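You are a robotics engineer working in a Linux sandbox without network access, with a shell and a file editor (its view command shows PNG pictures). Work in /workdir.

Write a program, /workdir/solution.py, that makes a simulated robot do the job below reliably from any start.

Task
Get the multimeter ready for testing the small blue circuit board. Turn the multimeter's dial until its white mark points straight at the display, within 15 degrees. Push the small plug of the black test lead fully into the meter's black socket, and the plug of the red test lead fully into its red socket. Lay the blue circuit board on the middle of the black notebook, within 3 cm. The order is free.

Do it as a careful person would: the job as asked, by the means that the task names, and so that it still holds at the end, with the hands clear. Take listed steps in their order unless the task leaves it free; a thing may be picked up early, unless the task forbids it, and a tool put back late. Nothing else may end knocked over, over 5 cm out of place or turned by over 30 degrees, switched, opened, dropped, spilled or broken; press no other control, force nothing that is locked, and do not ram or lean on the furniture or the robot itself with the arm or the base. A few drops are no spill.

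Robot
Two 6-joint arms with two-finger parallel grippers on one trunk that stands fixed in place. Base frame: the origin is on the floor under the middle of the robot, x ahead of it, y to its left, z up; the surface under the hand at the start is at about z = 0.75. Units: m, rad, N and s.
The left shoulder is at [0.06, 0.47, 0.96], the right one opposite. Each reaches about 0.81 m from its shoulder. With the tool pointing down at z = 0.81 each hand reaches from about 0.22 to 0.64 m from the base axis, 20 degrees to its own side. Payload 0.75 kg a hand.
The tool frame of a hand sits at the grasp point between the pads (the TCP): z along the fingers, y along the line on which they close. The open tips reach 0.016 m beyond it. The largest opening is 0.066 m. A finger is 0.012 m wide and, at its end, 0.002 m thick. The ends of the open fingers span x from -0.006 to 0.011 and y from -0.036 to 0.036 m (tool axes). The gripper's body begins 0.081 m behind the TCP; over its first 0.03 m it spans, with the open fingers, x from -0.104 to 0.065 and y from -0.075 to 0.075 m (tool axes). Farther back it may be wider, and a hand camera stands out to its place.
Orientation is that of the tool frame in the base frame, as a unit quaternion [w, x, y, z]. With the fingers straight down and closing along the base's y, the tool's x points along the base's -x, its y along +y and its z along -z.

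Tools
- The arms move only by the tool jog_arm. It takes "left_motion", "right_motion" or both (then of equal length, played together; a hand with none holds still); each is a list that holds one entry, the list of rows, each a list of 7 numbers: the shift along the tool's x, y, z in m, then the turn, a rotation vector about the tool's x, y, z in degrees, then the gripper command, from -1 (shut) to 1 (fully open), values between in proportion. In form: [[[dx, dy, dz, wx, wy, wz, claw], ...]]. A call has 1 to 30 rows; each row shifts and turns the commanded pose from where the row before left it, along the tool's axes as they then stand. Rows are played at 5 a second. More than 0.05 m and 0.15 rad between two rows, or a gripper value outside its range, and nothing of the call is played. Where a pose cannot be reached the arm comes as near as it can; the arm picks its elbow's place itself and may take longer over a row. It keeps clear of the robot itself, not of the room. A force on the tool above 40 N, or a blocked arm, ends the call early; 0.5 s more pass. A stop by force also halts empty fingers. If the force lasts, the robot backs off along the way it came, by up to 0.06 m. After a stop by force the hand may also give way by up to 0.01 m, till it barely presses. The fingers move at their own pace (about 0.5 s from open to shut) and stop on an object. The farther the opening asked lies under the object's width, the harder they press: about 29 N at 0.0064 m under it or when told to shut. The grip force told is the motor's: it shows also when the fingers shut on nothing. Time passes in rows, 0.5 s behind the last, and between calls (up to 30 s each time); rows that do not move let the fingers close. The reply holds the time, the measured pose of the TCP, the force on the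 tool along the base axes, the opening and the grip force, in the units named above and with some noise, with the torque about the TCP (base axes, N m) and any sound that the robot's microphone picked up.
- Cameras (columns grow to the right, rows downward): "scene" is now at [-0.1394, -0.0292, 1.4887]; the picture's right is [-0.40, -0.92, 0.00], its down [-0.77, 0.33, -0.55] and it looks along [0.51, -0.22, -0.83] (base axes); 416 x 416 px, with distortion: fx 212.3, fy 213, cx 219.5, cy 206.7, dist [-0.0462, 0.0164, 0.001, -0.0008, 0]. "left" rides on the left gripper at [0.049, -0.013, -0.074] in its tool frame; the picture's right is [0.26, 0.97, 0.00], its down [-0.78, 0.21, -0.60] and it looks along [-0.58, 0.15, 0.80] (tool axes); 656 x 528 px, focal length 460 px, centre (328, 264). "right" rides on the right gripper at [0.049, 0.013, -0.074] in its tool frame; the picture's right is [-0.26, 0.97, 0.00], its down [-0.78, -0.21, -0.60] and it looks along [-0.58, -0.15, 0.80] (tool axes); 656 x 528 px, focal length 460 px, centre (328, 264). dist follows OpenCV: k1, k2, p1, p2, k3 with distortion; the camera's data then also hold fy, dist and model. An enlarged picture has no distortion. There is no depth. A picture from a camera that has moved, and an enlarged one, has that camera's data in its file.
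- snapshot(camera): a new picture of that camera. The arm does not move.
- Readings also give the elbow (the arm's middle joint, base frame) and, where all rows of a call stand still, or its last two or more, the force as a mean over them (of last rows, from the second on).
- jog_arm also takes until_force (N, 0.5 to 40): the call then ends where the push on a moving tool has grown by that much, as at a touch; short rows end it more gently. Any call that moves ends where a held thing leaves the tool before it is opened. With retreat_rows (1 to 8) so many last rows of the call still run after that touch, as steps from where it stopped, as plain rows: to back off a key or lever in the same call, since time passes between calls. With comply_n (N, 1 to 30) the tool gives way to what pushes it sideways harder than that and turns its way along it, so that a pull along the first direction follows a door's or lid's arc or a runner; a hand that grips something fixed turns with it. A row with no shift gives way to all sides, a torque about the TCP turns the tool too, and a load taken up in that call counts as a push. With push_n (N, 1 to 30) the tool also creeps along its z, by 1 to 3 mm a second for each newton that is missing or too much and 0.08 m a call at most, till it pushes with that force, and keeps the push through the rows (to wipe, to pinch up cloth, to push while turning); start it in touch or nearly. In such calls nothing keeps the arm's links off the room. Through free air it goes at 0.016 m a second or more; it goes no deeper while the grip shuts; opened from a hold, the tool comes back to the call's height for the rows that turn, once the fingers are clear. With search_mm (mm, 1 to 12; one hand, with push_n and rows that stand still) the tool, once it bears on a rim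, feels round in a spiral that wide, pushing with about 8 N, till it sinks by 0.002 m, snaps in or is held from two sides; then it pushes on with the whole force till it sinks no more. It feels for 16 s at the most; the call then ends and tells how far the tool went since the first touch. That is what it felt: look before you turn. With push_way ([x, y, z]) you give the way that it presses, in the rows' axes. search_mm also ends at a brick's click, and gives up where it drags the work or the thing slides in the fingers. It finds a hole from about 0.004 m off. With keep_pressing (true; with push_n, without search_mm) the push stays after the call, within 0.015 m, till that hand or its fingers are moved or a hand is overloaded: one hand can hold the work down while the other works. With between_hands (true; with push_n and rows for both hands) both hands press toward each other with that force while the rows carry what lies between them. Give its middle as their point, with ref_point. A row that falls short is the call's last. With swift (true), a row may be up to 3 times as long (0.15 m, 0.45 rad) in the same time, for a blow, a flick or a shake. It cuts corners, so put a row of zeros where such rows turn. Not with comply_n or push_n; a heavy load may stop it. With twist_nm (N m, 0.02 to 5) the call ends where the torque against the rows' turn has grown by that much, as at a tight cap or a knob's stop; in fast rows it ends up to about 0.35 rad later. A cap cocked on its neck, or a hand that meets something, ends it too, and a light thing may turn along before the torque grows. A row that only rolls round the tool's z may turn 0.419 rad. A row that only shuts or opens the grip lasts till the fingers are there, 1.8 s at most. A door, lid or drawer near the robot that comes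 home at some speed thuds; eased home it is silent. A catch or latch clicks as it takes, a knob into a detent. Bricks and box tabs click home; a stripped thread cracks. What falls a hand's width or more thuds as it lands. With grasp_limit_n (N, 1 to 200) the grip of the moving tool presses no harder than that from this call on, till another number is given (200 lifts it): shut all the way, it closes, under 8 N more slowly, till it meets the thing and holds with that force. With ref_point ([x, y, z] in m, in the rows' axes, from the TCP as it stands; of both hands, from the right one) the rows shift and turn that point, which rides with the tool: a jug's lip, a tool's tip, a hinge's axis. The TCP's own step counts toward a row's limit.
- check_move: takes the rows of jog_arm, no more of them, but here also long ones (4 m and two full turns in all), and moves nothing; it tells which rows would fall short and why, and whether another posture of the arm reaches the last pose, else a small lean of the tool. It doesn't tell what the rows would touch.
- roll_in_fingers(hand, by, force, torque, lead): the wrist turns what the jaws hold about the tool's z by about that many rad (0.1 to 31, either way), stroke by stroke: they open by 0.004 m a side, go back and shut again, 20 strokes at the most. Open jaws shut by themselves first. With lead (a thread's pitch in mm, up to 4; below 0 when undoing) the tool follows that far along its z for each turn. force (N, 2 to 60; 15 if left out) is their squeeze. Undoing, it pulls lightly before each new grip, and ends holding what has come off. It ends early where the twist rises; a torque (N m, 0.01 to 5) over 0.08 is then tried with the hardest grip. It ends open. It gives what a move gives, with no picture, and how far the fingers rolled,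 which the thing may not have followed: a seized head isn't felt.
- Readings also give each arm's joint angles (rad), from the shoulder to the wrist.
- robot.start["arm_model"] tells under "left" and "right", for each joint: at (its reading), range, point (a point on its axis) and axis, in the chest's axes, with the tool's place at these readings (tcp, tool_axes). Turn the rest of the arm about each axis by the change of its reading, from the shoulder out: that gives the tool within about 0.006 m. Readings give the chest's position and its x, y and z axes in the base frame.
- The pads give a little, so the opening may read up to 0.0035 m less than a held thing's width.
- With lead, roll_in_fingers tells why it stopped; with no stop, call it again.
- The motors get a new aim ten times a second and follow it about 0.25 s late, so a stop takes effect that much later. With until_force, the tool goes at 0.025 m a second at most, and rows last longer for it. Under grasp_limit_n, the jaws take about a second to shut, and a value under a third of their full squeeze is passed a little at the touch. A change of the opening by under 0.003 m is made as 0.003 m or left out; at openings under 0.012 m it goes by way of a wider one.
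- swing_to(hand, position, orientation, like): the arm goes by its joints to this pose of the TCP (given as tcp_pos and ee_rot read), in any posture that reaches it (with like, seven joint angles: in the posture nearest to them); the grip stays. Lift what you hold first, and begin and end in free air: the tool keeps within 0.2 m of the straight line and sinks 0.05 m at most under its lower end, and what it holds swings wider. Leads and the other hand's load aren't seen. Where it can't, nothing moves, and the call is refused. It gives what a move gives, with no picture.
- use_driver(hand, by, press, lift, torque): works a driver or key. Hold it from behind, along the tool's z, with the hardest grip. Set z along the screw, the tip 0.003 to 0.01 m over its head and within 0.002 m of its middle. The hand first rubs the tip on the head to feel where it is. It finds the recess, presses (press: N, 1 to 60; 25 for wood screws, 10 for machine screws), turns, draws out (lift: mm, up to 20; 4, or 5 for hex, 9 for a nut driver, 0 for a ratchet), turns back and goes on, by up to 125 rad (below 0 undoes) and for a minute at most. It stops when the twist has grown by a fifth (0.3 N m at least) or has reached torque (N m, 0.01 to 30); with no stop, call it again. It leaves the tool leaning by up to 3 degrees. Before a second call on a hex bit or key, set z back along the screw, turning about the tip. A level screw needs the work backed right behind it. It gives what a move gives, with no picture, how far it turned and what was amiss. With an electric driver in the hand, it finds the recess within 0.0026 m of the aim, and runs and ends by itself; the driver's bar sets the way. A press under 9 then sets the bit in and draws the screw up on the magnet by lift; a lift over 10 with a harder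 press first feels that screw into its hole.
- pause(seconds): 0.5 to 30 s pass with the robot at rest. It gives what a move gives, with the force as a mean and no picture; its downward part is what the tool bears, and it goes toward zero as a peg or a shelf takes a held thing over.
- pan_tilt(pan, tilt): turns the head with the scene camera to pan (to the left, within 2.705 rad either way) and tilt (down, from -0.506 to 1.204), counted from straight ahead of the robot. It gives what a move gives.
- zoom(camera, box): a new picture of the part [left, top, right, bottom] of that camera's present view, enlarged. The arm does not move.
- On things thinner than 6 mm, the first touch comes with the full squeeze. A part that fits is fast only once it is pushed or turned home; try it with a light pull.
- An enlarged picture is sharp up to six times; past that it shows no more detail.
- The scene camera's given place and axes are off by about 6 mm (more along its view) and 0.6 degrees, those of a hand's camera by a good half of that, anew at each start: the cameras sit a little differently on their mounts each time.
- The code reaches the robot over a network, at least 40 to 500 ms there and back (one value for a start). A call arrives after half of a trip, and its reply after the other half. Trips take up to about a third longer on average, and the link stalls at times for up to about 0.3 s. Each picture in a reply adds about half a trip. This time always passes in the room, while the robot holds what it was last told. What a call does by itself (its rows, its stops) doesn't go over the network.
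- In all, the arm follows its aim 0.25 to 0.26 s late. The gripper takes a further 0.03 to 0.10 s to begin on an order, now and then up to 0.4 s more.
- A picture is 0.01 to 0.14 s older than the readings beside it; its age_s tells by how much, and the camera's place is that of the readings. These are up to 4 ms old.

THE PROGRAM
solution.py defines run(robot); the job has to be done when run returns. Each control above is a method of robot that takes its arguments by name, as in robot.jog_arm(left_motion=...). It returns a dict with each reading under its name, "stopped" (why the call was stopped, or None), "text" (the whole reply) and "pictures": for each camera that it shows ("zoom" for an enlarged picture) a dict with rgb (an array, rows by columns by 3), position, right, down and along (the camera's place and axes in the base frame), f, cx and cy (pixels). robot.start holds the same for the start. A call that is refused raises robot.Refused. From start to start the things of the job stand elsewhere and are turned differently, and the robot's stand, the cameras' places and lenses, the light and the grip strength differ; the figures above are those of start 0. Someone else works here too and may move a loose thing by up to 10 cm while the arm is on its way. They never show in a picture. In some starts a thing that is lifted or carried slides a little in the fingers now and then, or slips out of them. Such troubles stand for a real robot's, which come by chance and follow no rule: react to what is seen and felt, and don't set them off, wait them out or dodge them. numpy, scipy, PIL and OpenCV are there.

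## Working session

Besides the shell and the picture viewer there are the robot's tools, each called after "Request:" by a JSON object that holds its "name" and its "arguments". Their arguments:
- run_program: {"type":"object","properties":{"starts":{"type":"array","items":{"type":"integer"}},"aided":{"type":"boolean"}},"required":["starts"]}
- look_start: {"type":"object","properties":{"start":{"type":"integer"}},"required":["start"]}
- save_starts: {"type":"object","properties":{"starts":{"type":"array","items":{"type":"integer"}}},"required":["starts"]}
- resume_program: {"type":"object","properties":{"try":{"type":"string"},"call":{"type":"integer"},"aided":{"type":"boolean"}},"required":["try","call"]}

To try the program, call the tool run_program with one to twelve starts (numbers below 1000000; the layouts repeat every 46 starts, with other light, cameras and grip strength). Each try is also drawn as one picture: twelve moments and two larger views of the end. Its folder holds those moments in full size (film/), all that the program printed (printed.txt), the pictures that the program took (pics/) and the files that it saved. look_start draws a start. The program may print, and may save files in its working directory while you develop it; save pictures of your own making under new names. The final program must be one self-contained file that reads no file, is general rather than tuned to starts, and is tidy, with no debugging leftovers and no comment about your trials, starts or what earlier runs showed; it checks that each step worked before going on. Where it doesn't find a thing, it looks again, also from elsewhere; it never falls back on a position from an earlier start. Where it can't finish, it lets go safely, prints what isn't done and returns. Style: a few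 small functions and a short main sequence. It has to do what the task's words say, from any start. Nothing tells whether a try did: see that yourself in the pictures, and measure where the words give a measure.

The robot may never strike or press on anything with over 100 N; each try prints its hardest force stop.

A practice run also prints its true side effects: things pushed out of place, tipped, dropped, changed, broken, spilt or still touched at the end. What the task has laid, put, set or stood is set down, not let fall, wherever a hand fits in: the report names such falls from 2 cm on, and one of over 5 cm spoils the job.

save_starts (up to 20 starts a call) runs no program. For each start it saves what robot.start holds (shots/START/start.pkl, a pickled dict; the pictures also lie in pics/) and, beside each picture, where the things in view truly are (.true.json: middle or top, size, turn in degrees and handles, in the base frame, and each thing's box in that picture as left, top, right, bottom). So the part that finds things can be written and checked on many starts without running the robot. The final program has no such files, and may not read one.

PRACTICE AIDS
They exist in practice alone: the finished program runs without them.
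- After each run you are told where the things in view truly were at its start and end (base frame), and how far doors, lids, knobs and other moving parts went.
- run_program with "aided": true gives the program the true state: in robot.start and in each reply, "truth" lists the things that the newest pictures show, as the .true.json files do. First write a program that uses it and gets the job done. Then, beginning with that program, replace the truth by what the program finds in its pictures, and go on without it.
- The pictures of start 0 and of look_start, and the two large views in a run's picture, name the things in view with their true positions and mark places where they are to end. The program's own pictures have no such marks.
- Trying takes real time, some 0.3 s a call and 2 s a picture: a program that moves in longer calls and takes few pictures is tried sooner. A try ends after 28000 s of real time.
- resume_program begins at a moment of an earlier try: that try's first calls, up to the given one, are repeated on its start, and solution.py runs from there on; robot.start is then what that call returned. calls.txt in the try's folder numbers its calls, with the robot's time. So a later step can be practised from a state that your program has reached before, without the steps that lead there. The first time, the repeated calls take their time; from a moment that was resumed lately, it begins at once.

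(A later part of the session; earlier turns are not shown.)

```bash
cd /workdir && cat dev/arm.py dev/bench.py
```

```text
JOINTS = [0, 1, 3, 4, 5, 6]
OPENING = 66 * MM
REACH = 0.59
TIP = np.array([2.8, 0.0, 16.0]) * MM
WRIST = np.array([0.0, 0.0, -0.2])
WIGGLE = np.array([0, 0, 0, 0, 0, 0.025])
STIFFNESS = np.array([43, 265, 227, 10, 37, 10.4])
HAND = np.vstack([grid((-0.104, 0.065, 9), (-0.075, 0.075, 8), (-0.081, -0.16, 3)),
                  grid((0.03, 0.07, 3), (-0.03, 0.03, 3), (-0.058, 0, 1))])


def gap(points, blocks):
    """How near points come to any of the blocks (pose, half sizes); below zero inside one."""
    beyond = np.array([abs(apply(inverse(block), points)) - half for block, half in blocks])
    return np.min(norm(np.maximum(beyond, 0)) + np.minimum(beyond.max(-1), 0))


class Arm:
    """One arm. `aim` holds its commanded joint angles, `q` the measured ones; with `offsets`
    added these give `pose`, where the tool truly is."""

    def __init__(self, robot, name):
        self.robot, self.name = robot, name
        model = robot.start["arm_model"][name]
        chest = frame(robot.start["chest position"], np.transpose(robot.start["chest axes"]))
        self.zero = np.array(model["at"])[JOINTS]
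        self.limits = np.array(model["range"])[JOINTS]
        self.points = apply(chest, np.array(model["point"])[JOINTS])
        axes = np.array(model["axis"])[JOINTS] @ chest[:3, :3].T
        self.axes = axes / norm(axes)[:, None]
        self.tool = chest @ frame(model["tcp"], Rotation.from_matrix(np.transpose(model["tool_axes"])).as_matrix())
        self.shoulder, self.sense = self.points[1], np.sign(self.axes[0, 2])
        self.offsets, self.mount, self.calibrated = np.zeros(6), np.zeros(3), False
        self.leads = np.array([[-2.5, -31, -1, -0.5, -5, -5], [2.5, 9, 5, 0.5, -2, -2]]) * 0.001
        self.claw, self.gripped_at, self.snapped = 1.0, None, False
        self.read(robot.start)
        self.aim = self.q
        self.lens = View(robot.start["pictures"][name])
        self.lens.pose = inverse(self.forward(self.q)[0]) @ self.lens.pose

    def read(self, reply):
        w, x, y, z = reply[self.name + "_ee_rot"]
        self.q = np.array(reply[self.name + "_joint angles"])[JOINTS]
        self.refine(frame(reply[self.name + "_tcp_pos"], Rotation.from_quat([x, y, z, w]).as_matrix()))
        self.width = reply[self.name + "_width"]
        self.snapped |= "snap" in reply.get("text", "")
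        self.reply = reply
        self.force = np.array(reply[self.name + "_ft_force"])  # dbg

    def refine(self, told):
        """Brings the measured joint angles into line with a reading of the tool's pose."""
        pose, jacobian = self.forward(self.q)
        weights = np.array([4, 4, 4, 0.7, 0.7, 0.7]) * 3
        system = np.vstack([jacobian * weights[:, None], np.eye(6)])
        self.q = self.q + np.linalg.lstsq(system, np.r_[step_to(pose, told) * weights, np.zeros(6)], rcond=None)[0]

    def forward(self, q):
        """The tool's pose at these joint angles, and the Jacobian in the tool's axes."""
        pose, axes, points = np.eye(4), [], []
        for axis, point, angle in zip(self.axes, self.points, q - self.zero):
            axes.append(pose[:3, :3] @ axis)
            points.append(apply(pose, point))
            rotation = cv2.Rodrigues(axis * angle)[0]
            pose = pose @ frame(point - rotation @ point, rotation)
        pose = pose @ self.tool
        shifts = np.cross(axes, pose[:3, 3] - points)
        return pose, np.hstack([shifts @ pose[:3, :3], np.array(axes) @ pose[:3, :3]]).T

    def pose_at(self, q):
        return self.forward(q + self.offsets)[0]

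    @property
    def pose(self):
        return self.pose_at(self.q)

    @property
    def fingers(self):
        return [apply(self.pose, part) for part in finger_parts(self.width)]

    def bearing(self, point):
        out = point - self.shoulder
        return np.degrees(np.arctan2(out[1], out[0]))

    def slack(self, pose):
        """How much farther out the wrist could be."""
        return REACH - norm(apply(pose, WRIST) - self.shoulder)

    def strain(self, pose):
        """A cost for working with a stretched arm."""
        return max(1 - self.slack(pose) / 0.08, 0) ** 2

    def joints_for(self, goal, near=None):
        """Elbow-up joint readings for a pose, or None where it is out of reach."""
        if self.slack(goal) < -6 * MM:
            return None
        bearing = self.bearing(apply(goal, WRIST))
        q = np.radians([bearing * self.sense, 30, 70, 0, 75, wrap(bearing + 180 - heading(goal)) * self.sense])
        q = q if near is None else near + self.offsets
        for _ in range(30):
            pose, jacobian = self.forward(q)
            miss = step_to(pose, goal)
            if norm(miss) < 1e-5:
                q = q - self.offsets
                inside = (q > self.limits[:, 0] + 0.03) & (q < self.limits[:, 1] - 0.03)
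                return q if inside.all() and q[4] > 0.25 else None
            q = q + np.clip(np.linalg.solve(jacobian, miss), -0.3, 0.3)
        return None

    def reaches(self, pose, blocks, room=0.012):
        return self.slack(pose) > 0 and self.clearance(pose, blocks) > room and self.joints_for(pose) is not None

    def clearance(self, pose, blocks):
        """How near the hand's body and the forearm come to a block."""
        spread = grid((-0.04, 0.04, 2), (-0.04, 0.04, 2), (-0.04, 0, 1))
        forearm = np.linspace(apply(pose, WRIST), self.shoulder + 0.15 * UP, 12)[:, None] + spread
        return gap(np.vstack([apply(pose, HAND), *forearm]), blocks)

    def play(self, aims):
        """Sends joint angles as rows of steps, and tells whether all were played."""
        rows = []
        for aim in aims:
            step = step_to(self.forward(self.aim)[0], self.forward(aim)[0])
            for part in np.linspace(self.aim, aim, int(max(norm(step[:3]) / 0.04, norm(step[3:]) / 0.135)) + 2)[1:]:
                step = step_to(self.forward(self.aim)[0], self.forward(part)[0])
                rows.append([*step[:3].tolist(), *np.degrees(step[3:]).tolist(), float(self.claw)])
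                self.aim = part
        for first in range(0, len(rows), 30):
            self.read(self.robot.jog_arm(**{self.name + "_motion": [rows[first:first + 30]]}))
            if self.reply["stopped"]:
                trace("STOP", self.name, self.force, round(self.slack(self.pose), 3), self.reply["stopped"])
                self.aim = self.q
                return False
        return True

    def move(self, aims):
        """A stop is trouble, except near the end with a stretched arm, whose friction reads as a force."""
        if not self.play(aims):
            if self.slack(self.pose) > 0.07 or norm(self.pose[:3, 3] - self.pose_at(aims[-1])[:3, 3]) > 0.03:
                raise Trouble(f"the {self.name} arm was stopped: {self.reply['stopped']}")

    def solve(self, goal, near=None):
        q = self.joints_for(goal, near)
        if q is None:
            raise Trouble(f"a place is out of the {self.name} arm's reach")
        return q

    def between(self, start, end):
        """Joint angles from one set to another, with the tool on a straight line where it can be."""
        places = np.linspace(self.pose_at(start)[:3, 3], self.pose_at(end)[:3, 3], 11)
        path = np.linspace(start, end, 11)
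        straight = [self.joints_for(frame(place, self.pose_at(q)[:3, :3]), q) for q, place in zip(path, places)]
        return list(path if any(q is None for q in straight) else straight)[1:]

    def lifted(self, q, height):
        """Joint angles with the tool raised to a height: straight up, or else by the shoulder alone."""
        pose = self.pose_at(q)
        rise = max(height - pose[2, 3], 0)
        straight = self.joints_for(raised(pose, rise), q)
        return q - np.eye(6)[1] * rise / norm((pose[:3, 3] - self.shoulder)[:2]) if straight is None else straight

    def follow(self, path, pace=1.0):
        """Runs along a path through free air and comes to rest."""
        path = np.vstack([self.aim, path + self.leads.mean(0)])
        poses = [self.forward(q)[0] for q in path]
        steps = np.array([step_to(a, b) for a, b in zip(poses, poses[1:])])
        lengths = np.max([norm(steps[:, :3]) / 0.035, norm(steps[:, 3:]) / 0.13,
                          abs(np.diff(path, axis=0)[:, :3]).max(1) / 0.07], 0)
        stations = np.r_[0, np.cumsum(lengths)] / pace
        rows = np.linspace(0, stations[-1], int(stations[-1]) + 2)[1:]
        self.move([*np.column_stack([np.interp(rows, stations, angles) for angles in path.T]), *[path[-1]] * 3])

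    def travel(self, goal, blocks, pace=1.0):
        """Goes to a pose by the lowest way that keeps the hand and what it holds off the blocks."""
        end, below = self.solve(goal), np.vstack([finger_edges(self.width), TIP + [0, 0, 0.01]])
        for height in DESK + np.array([0.06, 0.09, 0.13, 0.2]):
            up, over = self.lifted(self.q, height), self.lifted(end, height)
            across = self.between(up, over)
            poses = [self.pose_at(q) for q in across[:-1]]
            if min(min(self.clearance(pose, blocks), gap(apply(pose, below), blocks)) for pose in poses) > 12 * MM:
                break
        trace("  travel", self.name, round(height, 2), show(goal))
        self.follow(self.between(self.q, up) + across + self.between(over, end), pace)

    def rise(self, height):
        self.follow(self.between(self.q, self.lifted(self.q, self.pose[2, 3] + height + 8 * MM)), 0.4)

    def glide(self, goal, stride=0.008):
        """A short exact move: each joint's command leads it by its friction. The last rows roll
        the tool to and fro, as the motors take no notice of a very small step."""
        before, change, jacobian = self.q, self.solve(goal, self.q) - self.q, self.forward(self.q)[1]
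        moving, side = abs(change) * norm(jacobian[:3].T).clip(0.05) > 0.25 * MM, (change > 0).astype(int)
        start = np.where(moving, self.q + self.leads[side, range(6)], self.aim)
        count = int(max(norm(jacobian[:3] @ change) / stride, norm(jacobian[3:] @ change) / 0.1)) + 2
        aims = np.linspace(start, start + change * moving, count)
        self.move([*aims, aims[-1] + WIGGLE, aims[-1]])
        moved = moving & ((self.q - before) * np.sign(change) > 0.002) & (self.reply["stopped"] is None)
        self.leads[side[moved], moved] += 0.4 * ((self.aim - self.q)[moved] - self.leads[side[moved], moved])
        trace("   glide", np.round(change * 1e3, 1), np.round((apply(self.pose, TIP) - apply(goal, TIP)) * 1e3, 1), np.round((self.aim - self.q) * 1e3, 1))

    def settle(self, goal, tolerance=MM):
        for _ in range(4):
            if norm((apply(self.pose, TIP) - apply(goal, TIP)) * [1, 1, 0.6]) < tolerance:
                break
            self.glide(goal)

    def press(self, point, force, rest):
        """Adds to the joints' rest command what makes a point of the tool push with a force."""
        pose, jacobian = self.forward(self.q)
        force = force @ pose[:3, :3]
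        return self.play([rest + np.r_[force, np.cross(point, force)] @ jacobian / STIFFNESS] * 2)

    def relax(self):
        self.play([self.q + self.leads.mean(0)] * 2)

    def grip(self, width):
        self.claw = np.clip(2 * width / OPENING - 1, -1, 1)
        self.gripped_at = self.pose
        self.play([self.aim] * 3)

    def release(self, width):
        """Opens to a width, draws the fingers up and clear, and opens them fully."""
        self.grip(width)
        self.rise(0.03)
        self.grip(OPENING)

    def look(self, point=None, zoom=1.0):
        """A picture from the hand's camera, whole or enlarged round a point."""
        if point is None:
            picture = self.robot.snapshot(camera=self.name)["pictures"][self.name]
        else:
            half = self.lens.size / zoom / 2
            middle = self.lens.project(apply(inverse(self.pose), point) - self.mount)
            middle = np.clip(middle, half, self.lens.size - half)
            corners = np.int32([*(middle - half), *(middle + half)]).tolist()
            picture = self.robot.zoom(camera=self.name, box=corners)["pictures"]["zoom"]
        view = View(picture)
        self.refine(view.pose @ inverse(self.lens.pose))
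        view.pose = self.pose @ frame(self.mount) @ self.lens.pose
        return view

    def viewpoints(self, target, blocks, distance, slant=28):
        """Reachable poses that show a target beside the fingertips, the steepest first."""
        ray = turn("y", -slant)[:3, 2]
        found = []
        for lean, spin in product((-20, -5, 10, 25), (0, 55, -55, 110, -110)):
            axes = frame(target) @ downward(self.bearing(target), lean) @ turn("z", spin)
            for stretch in (1, 1.3, 1.6):
                pose = axes @ frame(-self.lens.pose[:3, 3] - ray * distance * stretch)
                if gap(apply(pose, np.vstack(finger_parts(OPENING))), blocks) > 0.03 and self.reaches(pose, blocks, 0.03):
                    found.append((axes[2, :3] @ ray + 0.001 * abs(spin) + self.strain(pose) / 5 + (stretch - 1) / 5, pose))
                    break
        return [pose for flatness, pose in sorted(found, key=lambda entry: entry[0]) if flatness < -0.4]

    def fit_mount(self, views):
        """Finds the camera's shift on its mount from the open fingertips in several pictures."""
        bright = np.log(np.max([view.rgb.mean(-1) for view in views], 0) + 25)
        tips = [np.vstack([part[:4], (part[:4] + part[4:]) / 2]) for part in finger_parts(OPENING)]
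        roots = [np.vstack([0.55 * part[:4] + 0.45 * part[4:], part[4:]]) for part in finger_parts(OPENING)]
        fits = [fit_outline(self.lens, -bright, frame(start), tips, [0.01] * 3 + [0.001] * 3,
                            np.array([6, 4, 2, 1, 1]) * MM, roots)
                for start in np.array([[0, 0, 0], [0, -4, 0], [0, 4, 0], [-4, 0, 0], [4, 0, 0]]) * MM]
        self.mount = -max(fits, key=lambda fit: fit[1])[0][:3, 3]
        trace("mount", self.name, np.round(self.mount * 1e3, 1), np.round([f[1] for f in fits], 2))

    def fit_offsets(self, sights, meter):
        """Fits the joints' offsets so that all sights (q, meter from the camera's mount) show one
        level meter near the given one. Gives that meter."""
        def misses(x):
            pose = meter @ level([*x[6:8], 0], np.degrees(x[8]))
            steps = [step_to(pose, self.forward(q + x[:6])[0] @ frame(self.mount) @ seen) for q, seen in sights]
            prior = x / [0.03, 0.01, 0.015, 0.05, 0.05, 0.05, 0.008, 0.008, 1]
            return np.r_[np.ravel(np.divide(steps, [0.7 * MM] * 3 + [0.006] * 3)), prior]

        fit = least_squares(misses, np.r_[self.offsets, np.zeros(3)], loss="soft_l1", f_scale=2, x_scale=0.01)
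        trace("offsets", np.round(fit.x * 1e3, 1), np.round(abs(fit.fun[:-9]).reshape(-1, 6).max(1), 1))
        self.offsets = fit.x[:6]
        return meter @ level([*fit.x[6:8], 0], np.degrees(fit.x[8])), abs(fit.fun).max()


def overhead(robot):
    """The desk from the head's camera, stitched into one view from straight above."""
    robot.pan_tilt(pan=0.0, tilt=0.98)
    whole = View(robot.snapshot(camera="scene")["pictures"]["scene"])
    plane, half = frame([0.5, 0, DESK]), (0.4, 0.6)
    mosaic = whole.plan(plane, half, MM)[0]
    for x, y, angle in [(0.58, -0.05, 0.27), (0.33, 0.14, 0.21), (0.33, -0.14, 0.21)]:
        middle = whole.project([x, y, DESK])
        corners = np.int32([*(middle - angle * whole.f), *(middle + angle * whole.f)]).tolist()
        image, seen = View(robot.zoom(camera="scene", box=corners)["pictures"]["zoom"]).plan(plane, half, MM)
        mosaic[seen] = image[seen]
    x, y, z = apply(inverse(plane), whole.pose[:3, 3]) / MM
    return View(dict(rgb=mosaic, position=whole.pose[:3, 3], right=[1, 0, 0], down=[0, -1, 0], along=[0, 0, -1],
                     f=z, cx=half[0] / MM + x, cy=half[1] / MM - y))


def tall_things(view):
    """Blocks round the dark things on the desk that are too wide to be the notebook."""
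    plane, pitch = frame([0.57, 0, DESK]), 5 * MM
    image, _ = view.plan(plane, (0.32, 0.58), pitch)
    disc = cv2.getStructuringElement(cv2.MORPH_ELLIPSE, (37, 37))
    dark = cv2.morphologyEx(np.uint8(shade_of(image, "black") > 0.5), cv2.MORPH_OPEN, disc)
    blocks = []
    for left, top, width, height, _ in cv2.connectedComponentsWithStats(dark)[2][1:]:
        middle = apply(plane, plan_point(image, (left + width / 2, top + height / 2), pitch))
        blocks.append((frame(middle), np.array([width * pitch / 2, height * pitch / 2, 0.4])))
    return blocks


class Bench:
    """The two arms and what is known of the desk."""

    def __init__(self, robot):
        self.robot = robot
        self.arms = [Arm(robot, "left"), Arm(robot, "right")]
        self.pattern = Face()
        self.desk, self.meter, self.tall, self.seated, self.tries = None, None, [], {}, 0

    @property
    def blocks(self):
        blocks = [(frame([0, 0, DESK - 1]), np.array([2, 2, 1.01])),
                  (frame([PLATE_EDGE - 0.5, 0, DESK]), np.array([0.5, 0.7, PLATE_TOP - DESK]))]
        if self.meter is not None:
            blocks += [(self.meter @ frame([0, 4 * MM, -0.05]), np.array([0.034, 0.063, 0.05])),
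                       (self.meter @ frame([0, -0.015, 0]), np.array([0.016, 0.035, 0.012]))]
        blocks += [(self.meter @ place @ frame([7 * MM, 0, 0]), np.array([12, 5, 15]) * MM) for place in self.seated.values()]
        return blocks + self.tall

    def park(self, arm):
        side = np.sign(arm.shoulder[1])
        home = frame([0.25, 0.32 * side, 1.0]) @ downward(-45 * side)
        if norm(arm.pose[:3, 3] - home[:3, 3]) > 0.03:
            arm.travel(home, self.blocks)

    def let_go(self):
        """Sets down what a hand holds where it was taken, and lifts the hands clear."""
        for arm in self.arms:
            with suppress(Trouble):
                if arm.claw == -1 and arm.width > 3 * MM and norm(arm.pose[:3, 3] - arm.gripped_at[:3, 3]) > 5 * MM:
                    arm.travel(raised(arm.gripped_at, 0.015), self.blocks, 0.7)
                    arm.glide(arm.gripped_at)
            with suppress(Trouble):
                if arm.claw < 1:
                    arm.release(arm.width + 0.01)
        self.meter = None

    def survey(self):
        """Takes both arms out of the way and looks at the desk from above."""
        for arm in self.arms:
            self.park(arm)
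        self.desk = overhead(self.robot)
        self.tall = tall_things(self.desk)
        keep("survey", self.desk)
        return self.desk

    def views(self):
        """Pictures of the desk with what hides it: from the head, then from the hands along the near edge."""
        yield self.survey(), ()
        for y in (0.04, 0.13, 0.22, 0.31, -0.04, -0.13, -0.22, -0.31):
            arm = self.face(np.array([0.23, y, DESK]), 0.24, 18)
            yield arm.look(), arm.fingers

    def find_meter(self):
        self.meter = None
        for view, _ in self.views():
            score, meter = spot_meter(view, frame([0.4, 0, FACE_Z]), 0.22, range(0, 360, 5))
            trace("meter", round(score, 2), show(meter), [(np.round(b[:2, 3] - h[:2], 2), np.round(b[:2, 3] + h[:2], 2)) for b, h in self.tall])
            if score > 0.32:
                self.meter = meter
                return
        raise Trouble("the multimeter was not found")

    def sight(self, view):
        """The meter's pose in a hand's view, or None."""
        pose, agree = self.pattern.track(view, self.meter)
        if agree < 15:
            likeness = spot_meter(view, self.meter, 0.04, range(-12, 13, 4), (-0.014, 0, 0.014))[1]
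            pose, agree = max((pose, agree), self.pattern.track(view, likeness), key=lambda found: found[1])
        trace("sight", agree, show(pose))
        keep("sight", view, T=pose, n=agree)
        return pose if agree >= 11 else None

    def take(self, arm):
        """Clears the desk for one arm; at its first use, measures its errors on the multimeter."""
        self.park(self.arms[arm is self.arms[0]])
        if arm.calibrated or self.meter is None:
            return
        arm.grip(OPENING)
        arm.offsets, arm.mount = np.zeros(6), np.zeros(3)
        poses = arm.viewpoints(self.meter[:3, 3], self.blocks, 0.18)
        joints, unlike = np.array([arm.joints_for(pose) for pose in poses]), np.full(len(poses), np.inf)
        anchor, sights, views = level([*self.meter[:2, 3], FACE_Z], heading(self.meter)), [], []
        while len(sights) < 4:
            if len(views) >= min(len(poses), len(sights) + 3):
                raise Trouble("the multimeter is not where it was seen")
            arm.travel(poses[np.argmax(unlike)], self.blocks)
            unlike = np.minimum(unlike, norm((joints - joints[np.argmax(unlike)]) * [1, 1, 1, 1, 1, 0.5]))
            views.append(arm.look())
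            seen = self.sight(views[-1])
            if seen is not None:
                sights.append((arm.q, inverse(arm.pose) @ seen))
                self.meter = arm.fit_offsets(sights, anchor)[0]
        arm.fit_mount(views)
        self.meter, worst = arm.fit_offsets(sights, anchor)
        if worst > 10:
            raise Trouble("the sights of the multimeter do not agree")
        arm.calibrated = True

    def face(self, point, distance, slant=28, arms=None):
        """Brings the nearer hand's camera over a point, and gives that arm."""
        for arm in arms or sorted(self.arms, key=lambda arm: norm(arm.shoulder - point)):
            if arm.viewpoints(point, self.blocks, distance, slant):
                self.take(arm)
                arm.travel(arm.viewpoints(point, self.blocks, distance, slant)[0], self.blocks)
                return arm
        raise Trouble("a place is out of both cameras' reach")

    def see_meter(self, arm, point=None, zoom=1.0):
        """Measures the multimeter anew from where the hand is, and gives the picture."""
        view = arm.look(point, zoom)
        seen = self.sight(view)
        if seen is None:
            raise Trouble("the multimeter is not where it was seen")
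        self.meter = seen
        return view

    def free_places(self):
        """Points of the desk before the robot with nothing near them."""
        plane = frame([0.35, 0, DESK])
        image, seen = self.desk.plan(plane, (0.15, 0.25), 2 * MM)
        colour = np.log(image + 20) - np.median(np.log(image + 20), (0, 1))
        bare = seen & (colour.mean(-1) > -0.5) & (np.ptp(colour, axis=-1) < 0.25)
        room = cv2.distanceTransform(np.uint8(bare), cv2.DIST_L2, 3) * 2 * MM
        return [apply(plane, plan_point(image, (column, row), 2 * MM))
                for column, row in product(range(35, 121, 15), range(20, 231, 15)) if room[row, column] > 0.02]
```

```bash
cd /workdir && cat dev/dial.py dev/board.py dev/lead.py dev/main.py dev/xlib.py
```

```text
def dial_grips(bench, arm, mark):
    """Costs and poses that hold the dial's bar and can roll it to the display."""
    roll = np.radians(wrap(mark - 90)) * arm.sense
    bar = bench.meter @ level([0, 0, 5 * MM], mark)
    for lean, flip in product(range(0, 30, 4), (0, 180)):
        outward = arm.bearing(bar[:3, 3])
        pose = frame(bar[:3, 3]) @ downward(outward, lean) @ turn("z", outward - heading(bar) + flip)
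        pose = pose @ frame([0, 0, -TIP[2]])
        turned = pose @ turn("z", mark - 90)
        if all(arm.reaches(each, bench.blocks) for each in (raised(pose, 0.025), pose, turned)):
            first, last = arm.joints_for(pose)[5], arm.joints_for(turned)[5]
            if abs(last - first - roll) < 0.1:
                yield lean / 10 + 3 * arm.strain(pose) + abs(first + last) / 20, pose


def turn_dial(bench):
    """True where the dial's mark is seen to point at the display; else turns it there."""
    arm = bench.face(bench.meter[:3, 3], 0.16)
    mark = mark_direction(bench.see_meter(arm), bench.meter)
    if mark is None:
        raise Trouble("the dial's mark does not show")
    if abs(mark - 90) < 8:
        return True
    pose, = cheapest(dial_grips(bench, arm, mark), "the dial is out of reach")
    on_meter = inverse(bench.meter) @ pose
    arm.travel(raised(pose, 0.025), bench.blocks)
    bench.see_meter(arm)
    arm.grip(0.022)
    arm.settle(bench.meter @ on_meter)
    arm.grip(0)
    tell(arm, "dial shut")
    if arm.width > 3 * MM:
        arm.move(np.linspace(arm.aim, arm.aim + np.eye(6)[5] * np.radians(wrap(mark - 90)) * arm.sense, 21))
    arm.release(0.022)
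    return False


def find_notebook(bench):
    score, notebook = spot_body(bench.desk, "dark", frame([0.55, 0, DESK]), NOTEBOOK, yawed(4, 180), 0.28, 3 * MM)
    trace("notebook", round(score, 2), show(notebook))
    if score < 0.6:
        raise Trouble("the notebook was not found")
    return notebook


def find_board(bench):
    """The blue board, on the desk or on the notebook, and the middle of the notebook's cover."""
    for view, hiders in bench.views():
        score, board = spot_body(view, "blue", frame([0.45, 0, DESK]), BOARD, yawed(10, 180), 0.35, 1.5 * MM, hiders)
        trace("board", round(score, 2), show(board))
        if score > 0.4:
            notebook = find_notebook(bench)
            if gap(board[:3, 3], [(notebook, NOTEBOOK[0].max(0))]) < 0:
                board[:3, 3] = view.on_plane(view.project(board[:3, 3]), frame(COVER * UP)) + COVER * UP
            return board, np.r_[notebook[:2, 3], COVER]
    raise Trouble("the blue board was not found")


def see_board(arm, guess, reach):
    view = arm.look()
    score, board = spot_body(view, "blue", guess, BOARD, yawed(4, 180), reach, 0.7 * MM, arm.fingers)
    trace("see board", round(score, 2), show(board))
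    keep("board", view, P=board, parts="BOARD")
    if score < 0.45:
        raise Trouble("the blue board is not where it was seen")
    return board, view


def pinch(place, yaw, tilt):
    """The tool's pose with the lowest corner of the fingertips at the height of a place."""
    return frame(place + 5 * MM * np.sin(np.radians(abs(tilt))) * UP) @ downward(yaw, tilt) @ frame(-TIP)


def board_grips(bench, arm, board, view):
    """Costs, poses and widths for taking the board by two edges that nothing lies against."""
    for quarter, tilt, along in product(range(4), (15, 0, 28), (0, -8 * MM, 8 * MM)):
        side, width = board @ turn("z", 90 * quarter) @ frame([along, 0, 0]), (32 * MM, 42 * MM)[quarter % 2]
        pose = pinch(side[:3, 3], heading(side), tilt)
        room = gap(apply(pose, finger_edges(width + 0.012)), bench.blocks[1:])
        if room > 2 * MM and arm.reaches(pose, bench.blocks) and arm.reaches(raised(pose, 0.03), bench.blocks):
            clutter = 0
            for sign in (1, -1):
                image, seen = view.plan(side @ frame([0, sign * (width / 2 + 7 * MM), 0]), (7 * MM, 5 * MM), MM)
                clutter += np.mean(np.where(seen, image[..., 1] < 0.55 * np.percentile(view.rgb[..., 1], 70), 0.2))
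            outward = abs(wrap(heading(side) - arm.bearing(side[:3, 3])))
            yield 4 * clutter + abs(tilt - 15) / 50 + outward / 400 + 15 * abs(along) + arm.strain(pose), pose, width


def board_places(bench, arm, target, held):
    """Costs and poses for laying the held board down at a target."""
    for tilt, aside in product(range(12, 41, 4), (0, -25, 25)):
        pose = pinch(target, arm.bearing(target) + aside, tilt)
        pose = frame((target - apply(pose, held[:3, 3])) * [1, 1, 0]) @ pose
        if arm.reaches(pose, bench.blocks):
            yield tilt / 60 + arm.strain(pose), pose


def lay_board(bench):
    """True where the blue board is seen on the notebook's middle; else lays it there."""
    board, middle = find_board(bench)
    way = middle - board[:3, 3]
    if norm(way[:2]) < 0.02:
        return True
    arm = bench.face(board[:3, 3], 0.17, arms=[min(bench.arms, key=lambda arm: max(norm([middle, board[:3, 3]] - arm.shoulder)))])
    board, view = see_board(arm, board, 0.025)
    pose, width = cheapest(board_grips(bench, arm, board, view), "the blue board is out of reach")
    place, = cheapest(board_places(bench, arm, board[:3, 3] + way, inverse(pose) @ board), "the notebook is out of reach")
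    trace("PLAN board", arm.name, show(pose), width, show(place), round(arm.slack(place), 3))
    arm.travel(raised(pose, 0.03), bench.blocks)
    pose = frame(see_board(arm, board, 0.008)[0][:3, 3] - board[:3, 3]) @ pose
    arm.grip(width + 0.012)
    arm.settle(raised(pose, 0.01), 1.5 * MM)
    arm.glide(raised(pose, -2 * MM))
    arm.grip(0)
    tell(arm, "board shut")
    if abs(arm.width - width) < 5 * MM:
        arm.rise(0.02)
        arm.travel(arm.pose_at(arm.lifted(arm.solve(place), place[2, 3] + 0.022)), bench.blocks, 0.6)
        tell(arm, "board over")
        arm.glide(raised(place, -2 * MM))
        tell(arm, "board laid")
        keep("laid", arm.look())
    arm.release(width + 0.012)
    return False


PLUG_OPENING = 24 * MM
AWAY = {"red": 90, "black": -90}


def plug_grips(bench, plug):
    """Costs, arms and tool poses in the plug's frame for taking it across its lead."""
    for arm, flip, tilt in product(bench.arms, (180, 0), (12, 22, 2, -10, 32, -22)):
        grip = frame([0, 0, 7 * MM]) @ downward(flip, tilt) @ frame(-TIP)
        pose = plug @ grip
        room = gap(apply(pose, finger_edges(PLUG_OPENING)), bench.blocks[1:])
        if room > 2 * MM and arm.reaches(pose, bench.blocks) and arm.reaches(raised(pose, 0.03), bench.blocks):
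            yield abs(tilt - 12) / 40 + flip / 900 + max(1 - room / 0.01, 0) + arm.strain(pose), arm, grip


def carry_cost(bench, arm, plug, place, grip):
    """The cost of taking a plug to a place: least where its lead runs back the way it came."""
    pose = place @ grip
    if not (arm.reaches(pose, bench.blocks) and arm.reaches(raised(pose, 0.025), bench.blocks)):
        return np.inf
    change = np.degrees(arm.joints_for(pose) - arm.solve(plug @ grip)) * arm.sense
    turned = change[0] - change[5] + wrap(heading(place) - heading(plug) - change[0] + change[5])
    trail = apply(inverse(plug), place[:3, 3]) - [0.06, 0, 0]
    return ((turned - np.degrees(np.arctan2(-trail[1], -trail[0]))) / 120) ** 2 + 2 * arm.strain(pose)


def room_beside(other, pose):
    """How near the fingers at a pose come to a seated plug, both in the meter's frame."""
    tips = apply(pose, np.vstack([finger_edges(width) for width in (8 * MM, 14 * MM)]))
    spine = apply(other, np.linspace([0, 0, 0], [18 * MM, 0, 0], 7))
    return norm((tips[tips[:, 2] < 17 * MM, None] - spine)[..., :2]).min(initial=1) - 4.5 * MM


def plug_plans(bench, colour, plug):
    """Costs, arms, grips and places in the meter's frame for taking the plug to its socket."""
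    for (cost, arm, grip), swing in product(plug_grips(bench, plug), range(-90, 91, 15)):
        place = level(SOCKETS[colour], AWAY[colour] + swing)
        room = min([room_beside(other, place @ grip) for other in bench.seated.values()], default=1)
        if room > 0:
            cost += (swing / 150) ** 2 + max(1 - room / (4 * MM), 0)
            yield cost + carry_cost(bench, arm, plug, bench.meter @ place, grip), arm, grip, place


def stopovers(bench, arm, colour, plug, grip):
    """Costs and poses on the bare desk where the plug can be stood and gripped anew."""
    target = (apply(bench.meter, SOCKETS[colour]) + [0.3, 0, DESK]) / 2
    places = [place for place in bench.free_places() if gap(place, bench.blocks[1:]) > 0.04]
    for place in sorted(places, key=lambda place: norm(place - target))[:24:3]:
        cost, yaw = min((carry_cost(bench, arm, plug, level(place, yaw), grip), yaw) for yaw in range(0, 360, 30))
        if cost < np.inf:
            onward = min((plan[0] for plan in plug_plans(bench, colour, level(place, yaw))), default=np.inf)
            yield 2 * cost + min(onward, 10), level(place, yaw)


def see_plug(arm, colour, guess, reach):
    """The pose of a plug on the desk near a guess, or None."""
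    middle = apply(guess, [4 * MM, 0, 8 * MM])
    view = arm.look(middle, norm(apply(arm.pose, arm.lens.pose[:3, 3]) - middle) / (0.025 + 1.5 * reach))
    score, plug = spot_body(view, colour, level([*guess[:2, 3], DESK]), PLUG, yawed(10), reach, 0.5 * MM, arm.fingers)
    plug, fits = fit_outline(view, shade_of(view.rgb, colour), plug, PLUG, [0.003, 0.003, 0.001, 0.07, 0.07, 0.2],
                             np.array([2, 1.2, 0.7, 0.5]) * MM, arm.fingers)
    trace("see plug", colour, round(score, 2), round(fits, 2), show(plug))
    keep("plug", view, P=plug, tool=arm.pose, width=arm.width, colour=colour)
    return plug if score > 0.55 and fits > 0.45 else None


def see_held(arm, held):
    """The plug's pose in the fingers, from the last one."""
    if not 6 * MM < arm.width < 11 * MM:
        raise Trouble("the plug is not in the fingers")
    view = arm.look(apply(arm.pose, TIP), 2.6)
    near = [arm.fingers[int(arm.lens.pose[1, 3] > 0)]]
    plug, score = fit_plug(view, arm.pose @ held, PLUG + [PIN], near, [0.0015, 0.0007, 0.002, 0.02, 0.12, 0.12])
    trace("see held", round(score, 2), np.round(step_to(arm.pose @ held, plug) * [1e3, 1e3, 1e3, 57, 57, 57], 1), arm.width)
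    keep("held", view, P=plug, tool=arm.pose, width=arm.width, guess=arm.pose @ held)
    return inverse(arm.pose) @ plug


def find_plug(bench, colour):
    """Looks from near by at whatever is like the plug, till it is the plug."""
    tried = [np.zeros(3)]
    for view, hiders in bench.views():
        for score, guess in sorted(plug_likenesses(view, colour, hiders), key=lambda entry: -entry[0])[:3]:
            trace("guess", round(score, 2), show(guess))
            if score > 0.5 and norm(tried - guess[:3, 3]).min() > 0.025:
                tried.append(guess[:3, 3])
                plug = see_plug(bench.face(guess[:3, 3], 0.15), colour, guess, 0.025)
                if plug is not None:
                    return level(plug[:3, 3], heading(plug))
    raise Trouble(f"the {colour} plug was not found")


def pick_plug(bench, arm, colour, plug, grip):
    """Takes the plug and lifts it; gives its pose in the fingers."""
    bench.take(arm)
    arm.travel(raised(plug @ grip, 0.03), bench.blocks)
    arm.grip(PLUG_OPENING)
    for height, reach in [(0.012, 0.02), (0, 0.004)]:
        plug = see_plug(arm, colour, plug, reach)
        if plug is None:
            raise Trouble(f"the {colour} plug is not where it was seen")
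        arm.settle(raised(level(plug[:3, 3], heading(plug)) @ grip, height), 1.3 * MM)
    held = inverse(arm.pose) @ plug
    held[1, 3] = 0
    arm.grip(0)
    tell(arm, "plug shut")
    arm.rise(0.025)
    return see_held(arm, held)


def stand_plug(bench, arm, place, held):
    arm.travel(raised(place, 0.02) @ inverse(held), bench.blocks, 0.7)
    held = see_held(arm, held)
    arm.settle(raised(place, 0.006) @ inverse(held), 2 * MM)
    arm.glide(raised(place, -MM) @ inverse(held))
    tell(arm, "plug stood")
    arm.release(PLUG_OPENING)


def push_home(arm, held):
    """Presses the held plug straight down, ever harder, and tells whether it snapped in."""
    rest, arm.snapped = arm.aim, False
    for force in (7, 14, 21, 28, 36, 45):
        pressed = arm.press(held[:3, 3], -force * UP, rest)
        tell(arm, f"press {force} {np.round(apply(arm.pose, held[:3, 3]) * 1e3, 1)}")
        if arm.snapped or not pressed:
            break
    trace("PUSH", force, arm.snapped, arm.force)
    arm.relax()
    return arm.snapped


def seat_plug(bench, arm, place, held):
    """Brings the held plug over its socket and pushes it in. Gives None, or where it will not go
    in, its pose in the fingers."""
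    def over(height, shift=0.0):
        return bench.meter @ place @ frame([shift, 0, height]) @ inverse(held)

    arm.travel(over(0.025), bench.blocks, 0.7)
    held = see_held(arm, held)
    bench.see_meter(arm)
    for shift in np.array([0, 0, 1.5, -1.5]) * MM:
        arm.glide(over(0.011))
        held = see_held(arm, held)
        bench.see_meter(arm)
        tip = apply(inverse(held), TIP)
        if not (abs(tip[0]) < 5 * MM and 3 * MM < tip[2] < 12 * MM and arm.reaches(over(0), bench.blocks, 0.004)):
            break
        arm.settle(over(0.007, shift), 0.7 * MM)
        arm.glide(over(0.0018, shift))
        trace("before push", np.round(step_to(bench.meter @ place, arm.pose @ held)[:3] * 1e3, 1), "socket", np.round(apply(bench.meter, place[:3, 3]) * 1e3, 1))
        home = push_home(arm, held)
        trace("RESULT", arm.name, home, round(arm.slack(arm.pose), 3), [bench.see_meter(arm), np.round(step_to(bench.meter @ place, arm.pose @ see_held(arm, held)) * [1e3, 1e3, 1e3, 57, 57, 57], 1)][1])
        if home:
            arm.release(14 * MM)
            return None
    return held


def plug_is_in(bench, colour):
    """Whether the plug is seen to stand in its socket as it was pushed in."""
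    arm = bench.face(apply(bench.meter, [0, -0.02, 0]), 0.16, 22)
    bench.see_meter(arm)
    place = bench.meter @ bench.seated[colour]
    view = arm.look(apply(place, [0, 0, 8 * MM]), 3.5)
    plug, score = fit_plug(view, place, PLUG, arm.fingers, [0.0005, 0.0005, 0.0005, 0.02, 0.02, 0.1])
    trace("SEATED", colour, round(score, 2), np.round(step_to(place, plug) * [1e3, 1e3, 1e3, 57, 57, 57], 1))
    keep("seated", view, P=plug, tool=arm.pose, width=arm.width)
    return True


def plug_in(bench, colour):
    """True where the plug is seen in its socket; else takes it there, or to a better place."""
    if colour in bench.seated:
        if plug_is_in(bench, colour):
            return True
        del bench.seated[colour]
    plug = find_plug(bench, colour)
    plans = [plan for plan in plug_plans(bench, colour, plug) if plan[0] < 3 + bench.tries]
    grips = [(*grip, None) for grip in plug_grips(bench, plug)]
    arm, grip, place = cheapest(plans or grips, f"the {colour} plug is out of reach")
    trace("PLAN", colour, round(min(p[0] for p in plans or grips), 2), arm.name, "flip", round(heading(grip) + 180) % 360, "tilt", round(-np.degrees(np.arcsin(grip[2, 0]))), "swing", None if place is None else round(wrap(heading(place) - AWAY[colour])))
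    held = pick_plug(bench, arm, colour, plug, grip)
    if place is not None:
        held = seat_plug(bench, arm, place, held)
    if held is None:
        bench.seated[colour] = place
    else:
        stopover, = cheapest([*stopovers(bench, arm, colour, plug, grip), (100, plug)], "")
        trace("STOPOVER", show(stopover))
        stand_plug(bench, arm, stopover, held)
    return False


def persist(bench, step, *details):
    """Repeats a step till it sees its work done; after trouble it lets go and looks anew."""
    for bench.tries in range(8):
        try:
            if bench.meter is None:
                bench.find_meter()
            if step(bench, *details):
                return True
        except (Trouble, bench.robot.Refused) as trouble:
            print(f"Trying again: {trouble}.")
            trace("TROUBLE", trouble)
            bench.let_go()
    return False


def run(robot):
    bench = Bench(robot)
    done = {"the dial": persist(bench, turn_dial), "the blue board": persist(bench, lay_board)}
    for colour in sorted(SOCKETS, key=lambda colour: -norm(apply(bench.meter, SOCKETS[colour]))):
        done[f"the {colour} plug"] = persist(bench, plug_in, colour)
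    for arm in bench.arms:
        bench.park(arm)
    print("Not done: " + (", ".join(name for name in done if not done[name]) or "nothing") + ".")
    print('\n'.join(l[:110] for l in LOG if l.startswith(('PLAN','RESULT','PUSH','STOP','SEATED')))[:2500])  # dbg


import pickle
from PIL import Image
np.set_printoptions(suppress=True,linewidth=200)
N=[0]
LOG=[]
def trace(*w):
    LOG.append(' '.join(str(x) for x in w));open('log.txt','a').write(LOG[-1]+'\n')
def save(img,tag):
    N[0]+=1;Image.fromarray(np.clip(img,0,255).astype(np.uint8)).save(f'd{N[0]:02d}_{tag}.png')
def keep(tag,v,**k):
    N[0]+=1;trace('keep',N[0],tag)
    pickle.dump(dict(tag=tag,n_=N[0],rgb=v.rgb.astype(np.uint8),pose=v.pose,f=v.f,centre=v.centre,**k),open('views.pkl','ab'))
def truth(r,name):
    return [t for t in r['truth'] if t['name']==name]
def tell(a,tag):
    r=a.reply
    trace(tag,r['stopped'],show(a.pose),a.force,r[a.name+'_ft_torque'],r[a.name+'_width'],r[a.name+'_gripper_force'],[l for l in r['text'].split('\n') if not l.startswith(('left','right','chest','head','clock','truth'))])
def checkpoint(tag,bench,**k):
    arms=[{n:v for n,v in a.__dict__.items() if n not in('robot','reply','lens')}|{'lensd':a.lens.__dict__} for a in bench.arms]
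    pickle.dump((arms,{n:v for n,v in bench.__dict__.items() if n not in('robot','arms','pattern')},bench.pattern.__dict__,k),open(f'ck_{tag}.pkl','wb'));trace('checkpoint',tag,[a.reply.get('clock') for a in bench.arms])
def restore(robot,path):
    st,b,f,k=pickle.load(open(path,'rb'));bench=Bench.__new__(Bench);bench.__dict__.update(b);bench.robot=robot;bench.arms=[]
    bench.pattern=Face.__new__(Face);bench.pattern.__dict__=f
    for s in st:
        a=Arm.__new__(Arm);a.lens=View.__new__(View);a.lens.__dict__=s.pop('lensd');a.__dict__.update(s);a.robot=robot;a.read(robot.start);bench.arms.append(a)
    return bench,k
```

```bash
cd /workdir && cat dev/shape.py dev/plug.py dev/held.py; ls runs/026_start0 runs/026_start0/*/ | head -80; cat vw2.py
```

```text
def ring(radius, level, axis=2, lift=0.0):
    """A circle round the z axis (or, raised by lift, round the x axis), given in mm."""
    x, y = arc(0, 0, radius, 0, 351).T
    points = [x, y, 0 * x + level] if axis == 2 else [0 * x + level, x, y + lift]
    return np.column_stack(points) * MM


def finger_parts(width):
    """The two fingers as convex point sets in the tool's frame."""
    half = width / MM / 2 + 1
    slices = [(-2.3, 7.9, 2.0, 16), (-11.0, 17.9, 18.0, -29)]
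    finger = np.array([[x, half + y, z] for front, back, thick, z in slices
                       for x in (front, back) for y in (0, thick)]) * MM
    return [finger * [1, -1, 1], finger]


def finger_edges(width):
    """Points along the fingers' edges, from their tips to the gripper's body."""
    shares = np.r_[0:0.3:6j, 0.5:2.1:6j][:, None, None]
    return np.vstack([*np.vstack([part[:4] + shares * (part[4:] - part[:4]) for part in finger_parts(width)])])


def hull_of(view, points):
    pixels = view.project(points)
    order = cv2.convexHull(np.float32(pixels), returnPoints=False).ravel()
    return np.r_[order, order[0]], pixels


def covered(view, parts, pixels, margin=0.0):
    """Which pixels lie within the outline of one of the convex parts."""
    inside = np.zeros(pixels.shape[:-1], bool)
    for part in parts:
        order, corners = hull_of(view, part)
        edges = np.diff(corners[order], axis=0)
        normals = edges[:, ::-1] * [1, -1] / (norm(edges)[:, None] + 1e-9)
        inside |= (pixels @ normals.T - np.sum(corners[order[:-1]] * normals, 1)).max(-1) < margin
    return inside


def outline(view, pose, parts, hiders=(), count=60):
    """Points of a body that form its outline in a view, and the outward normals there."""
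    placed = [apply(pose, part) for part in parts]
    points, normals = [], []
    for k, part in enumerate(parts):
        order, corners = hull_of(view, placed[k])
        edges = np.diff(corners[order], axis=0)
        lengths = np.r_[0, np.cumsum(norm(edges))]
        stations = (np.arange(count) + 0.5) / count * lengths[-1]
        edge = edges[np.searchsorted(lengths, stations) - 1]
        on = np.column_stack([np.interp(stations, lengths, column) for column in part[order].T])
        pixels = view.project(apply(pose, on))
        free = ~covered(view, placed[:k] + placed[k + 1:], pixels, 1) & ~covered(view, hiders, pixels, 3)
        free &= ((pixels > 2) & (pixels < view.size - 3)).all(1)
        points.append(on[free])
        normals.append((edge[:, ::-1] * [1, -1] / norm(edge)[:, None])[free])
    return np.vstack(points), np.vstack(normals)


def edges_near(shade, pixels, normals, reach):
    """How far along each normal the shade falls off most steeply, and by how much."""
    along = np.linspace(-reach, reach, 41)
    spots = np.float32(pixels[:, None] + normals[:, None] * along[:, None])
    profile = cv2.remap(shade, spots, None, cv2.INTER_LINEAR, borderMode=cv2.BORDER_REPLICATE)
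    fall = -gaussian_filter1d(profile, 1.5, order=1, mode="nearest") * 3.8
    peak = np.argmax(fall * np.exp(-0.5 * (along / reach) ** 2), 1).clip(1, 39)
    low, top, high = (fall[range(len(peak)), peak + k] for k in (-1, 0, 1))
    fine = np.clip((low - high) / (2 * np.minimum(low - 2 * top + high, -1e-6)), -1, 1)
    return along[peak] + fine * reach / 20, np.clip(top, 0, None)


def fit_outline(view, shade, guess, parts, spread, reaches, hiders=()):
    """Moves a body from its guessed pose, by about `spread` at most, till its outline lies on the
    edges of `shade` (1 on the body, 0 off it). Gives the pose and the share of outline that fits."""
    pose = guess
    scale = view.f / norm(apply(guess, parts[0][0]) - view.pose[:3, 3])
    for reach in np.multiply(reaches, scale):
        points, normals = outline(view, pose, parts, hiders)
        if len(points) < 10:
            return guess, 0.0
        pixels = view.project(apply(pose, points))
        smooth = cv2.GaussianBlur(shade, (0, 0), max(0.6, reach / 20))
        shifts, strength = edges_near(smooth, pixels, normals, max(reach, 5))
        weight = np.clip(strength / 0.25 - 0.3, 0, 1)

        def off(step):
            return np.sum((view.project(apply(nudged(pose, step), points)) - pixels) * normals, 1) - shifts

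        def misses(step):
            soft = np.arcsinh(off(step) / (reach / 8)) * weight
            return np.r_[soft, step_to(guess, nudged(pose, step)) / spread]

        step = least_squares(misses, np.zeros(6), x_scale=np.array(spread), max_nfev=15).x
        fits = np.mean((abs(off(step)) < max(0.25 * MM * scale, 1.2)) * weight)
        pose = nudged(pose, step)
    return pose, fits


def block(length, width, height):
    return grid((-length / 2, length / 2, 2), (-width / 2, width / 2, 2), (0, height, 2)) * MM


PLUG = [np.vstack([ring(4.5, 0), ring(4.5, 14.55), ring(4.1, 14.95)]),
        np.vstack([ring(3.87, 2, 0, 10.5), ring(3.53, 12.1, 0, 10.5), ring(2.33, 18.1, 0, 10.5)])]
BOARD = [block(42, 32, 2)]
NOTEBOOK = [block(155, 210, 13)]
COVER = DESK + 13 * MM
STANCES = [np.eye(4), frame([0, 0, 4.5 * MM]) @ turn("x", 90), frame([0, 0, 4.5 * MM]) @ turn("x", -90)]


def shade_of(rgb, colour):
    """1 where a picture has the colour, 0 where it has not."""
    red, green, blue = np.moveaxis(cv2.GaussianBlur(rgb, (0, 0), 0.6) + 12, -1, 0)
    redness = np.clip(((red - green) / (red + green) - 0.13) / 0.2, 0, 1)
    blueness = np.clip(((blue - red) / (blue + red) - 0.05) / 0.15, 0, 1) * np.clip((blue - green) / 15, 0, 1)
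    brightness = red / np.percentile(red, 85)
    return {"red": redness, "blue": blueness,
            "black": np.clip((0.62 - brightness) / 0.3, 0, 1) * (1 - redness),
            "dark": np.clip((0.85 - brightness) / 0.3, 0, 1) * (1 - redness) * (1 - blueness)}[colour]


def spot_body(view, colour, guess, parts, turns, reach, pitch, hiders=()):
    """Score and pose of the best likeness of a body's silhouette within reach of a guess."""
    plane = frame(guess[:3, 3])
    shadows = [[view.on_plane(view.project(apply(guess @ turned, part)), plane)[:, :2] for part in parts]
               for turned in turns]
    side = int(max(abs(shadow).max() for shadow in sum(shadows, [])) / pitch) + 6
    image, seen = view.plan(plane, (reach + side * pitch,) * 2, pitch, hiders)
    shade = np.where(seen, shade_of(image, colour), 0.4).astype(np.float32)
    found = []
    for turned, shadow in zip(turns, shadows):
        mask = np.zeros((2 * side + 1,) * 2, np.uint8)
        for points in shadow:
            cv2.fillConvexPoly(mask, cv2.convexHull(np.int32((points * [1, -1] / pitch + side) * 16)), 1, shift=4)
        rim = cv2.dilate(mask, cv2.getStructuringElement(cv2.MORPH_ELLIPSE, (11, 11))) - mask
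        scores = cv2.matchTemplate(shade, np.float32(mask / mask.sum() - rim / rim.sum()), cv2.TM_CCORR)
        _, score, _, pixel = cv2.minMaxLoc(scores)
        found.append((score, frame(plan_point(scores, pixel, pitch)) @ guess @ turned))
    return max(found, key=lambda entry: entry[0])


def yawed(step, last=360, stances=STANCES[:1]):
    return [turn("z", yaw) @ stance for yaw in range(0, last, step) for stance in stances]


def plug_likenesses(view, colour, hiders=()):
    """What looks like a plug in a wide view of the desk, as scores and poses."""
    plane = frame([0.34, 0, DESK + 8 * MM])
    image, seen = view.plan(plane, (0.2, 0.4), MM, hiders)
    shade = shade_of(image, colour) * seen
    blobs = cv2.GaussianBlur(shade, (0, 0), 3.5) - cv2.GaussianBlur(shade, (0, 0), 14)
    rows, columns = np.nonzero((blobs == cv2.dilate(blobs, np.ones((15, 15)))) & (blobs > 0.25))
    places = apply(plane, plan_point(image, np.column_stack([columns, rows]), MM)) - 8 * MM * UP
    return [spot_body(view, colour, frame(place), PLUG, yawed(20), 12 * MM, 0.7 * MM, hiders) for place in places]


def edge_field(rgb, scale):
    """Strength and doubled direction of a picture's edges, faint ones too; scale in pixels a mm."""
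    smooth = cv2.GaussianBlur(np.sqrt(rgb + 4), (0, 0), 0.1 * scale)
    down, right = np.gradient(smooth * scale, axis=(0, 1))
    field = np.sum((right + 1j * down) ** 2, -1)
    field /= cv2.GaussianBlur(abs(field), (0, 0), 0.3 * scale) + 1.0
    return np.float32(np.dstack([field.real, field.imag]))


def fit_edges(view, guess, layers, spread):
    """Searches round a guess for the pose at which a body's outlines lie best along edges. Each
    layer is a list of parts and what may hide them. Gives the pose and the mean edge strength."""
    scale = MM * view.f / norm(guess[:3, 3] - view.pose[:3, 3])
    field, random = edge_field(view.rgb, scale), np.random.default_rng(0)
    mean, cover = np.zeros(6), np.diag(np.square(spread))
    for blur in np.geomspace(0.4, 0.05, 9):
        outlines = [outline(view, nudged(guess, mean), *layer) for layer in layers]
        points, normals = (np.vstack(each) for each in zip(*outlines))
        if len(points) < 30:
            return guess, 0.0
        doubled = np.column_stack([normals[:, 0] ** 2 - normals[:, 1] ** 2, 2 * normals[:, 0] * normals[:, 1]])
        steps = random.multivariate_normal(mean, cover, 3000)
        moved = points @ Rotation.from_rotvec(-steps[:, 3:]).as_matrix() + steps[:, None, :3]
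        pixels = np.float32(view.project(apply(guess, moved)))
        found = cv2.remap(cv2.GaussianBlur(field, (0, 0), blur * scale), pixels, None, cv2.INTER_LINEAR)
        scores = np.mean(np.sum(found * doubled, -1), 1)
        best = steps[np.argsort(0.004 * norm(steps / spread) ** 2 - scores)[:60]]
        mean, cover = best.mean(0), 1.5 * np.cov(best.T)
    return nudged(guess, mean), scores.max()


PIN = np.vstack([ring(1.9, 0), ring(1.9, -11)])
CAP = [ring(4.1, 14.95), ring(4.5, 14.55)]


def fit_plug(view, guess, parts, hiders, spread):
    """A plug's pose by its outline and its cap's rims, whatever lies behind it."""
    middle = np.array([0, 0, 11 * MM])
    layers = [([part - middle for part in parts], hiders)] + [([rim - middle], ()) for rim in CAP]
    pose, score = fit_edges(view, guess @ frame(middle), layers, np.array(spread))
    return pose @ frame(-middle), score
runs/026_start0:
calls.txt
film
film.png
log.txt
pics
printed.txt
solution.py
views.pkl

runs/026_start0/film/:
00_0s.png
01_22s.png
02_56s.png
03_92s.png
04_117s.png
05_143s.png
06_184s.png
07_235s.png
08_284s.png
09_345s.png
10_430s.png
11_531s.png

runs/026_start0/pics/:
000_left.json
000_left.png
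000_right.json
000_right.png
000_scene.json
000_scene.png
005_scene.json
005_scene.png
006_zoom.json
006_zoom.png
007_zoom.json
007_zoom.png
008_zoom.json
008_zoom.png
012_right.json
012_right.png
016_right.json
016_right.png
020_right.json
020_right.png
023_right.json
023_right.png
026_right.json
026_right.png
028_right.json
028_right.png
044_right.json
044_right.png
048_scene.json
048_scene.png
049_zoom.json
049_zoom.png
050_zoom.json
050_zoom.png
051_zoom.json
051_zoom.png
054_right.json
054_right.png
057_right.json
057_right.png
072_right.json
072_right.png
076_scene.json
076_scene.png
077_zoom.json
077_zoom.png
078_zoom.json
078_zoom.png
079_zoom.json
079_zoom.png
082_right.json
082_right.png
084_right.json
084_right.png
098_right.json
exec(''.join(open(f'dev/{n}.py').read() for n in ('geo','dbg','meter','shape','plug','off')))
ims=[]
for run in sys.argv[1].split(','):
  for d in views(run):
    if d['tag'] in sys.argv[2].split(',') or str(d.get('n_')) in sys.argv[2].split(',') or sys.argv[2]=='all':
        v=unpack(d);im=d['rgb'].copy()
        if len(sys.argv)>5: im=np.uint8(255*(im/255.)**float(sys.argv[5]))
        if 'P' in d and 'tool' in d: im=draw(v,d['P'],PLUG,[apply(d['tool'],p) for p in finger_parts(d['width'])],im)
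        im=cv2.resize(im,(656,528));cv2.putText(im,f"{run[-7:]} {d.get('n_')} {d['tag']}",(5,25),0,0.9,(0,255,255),2);ims.append(im)
sheet(ims,int(sys.argv[3]),int(sys.argv[4]))
```

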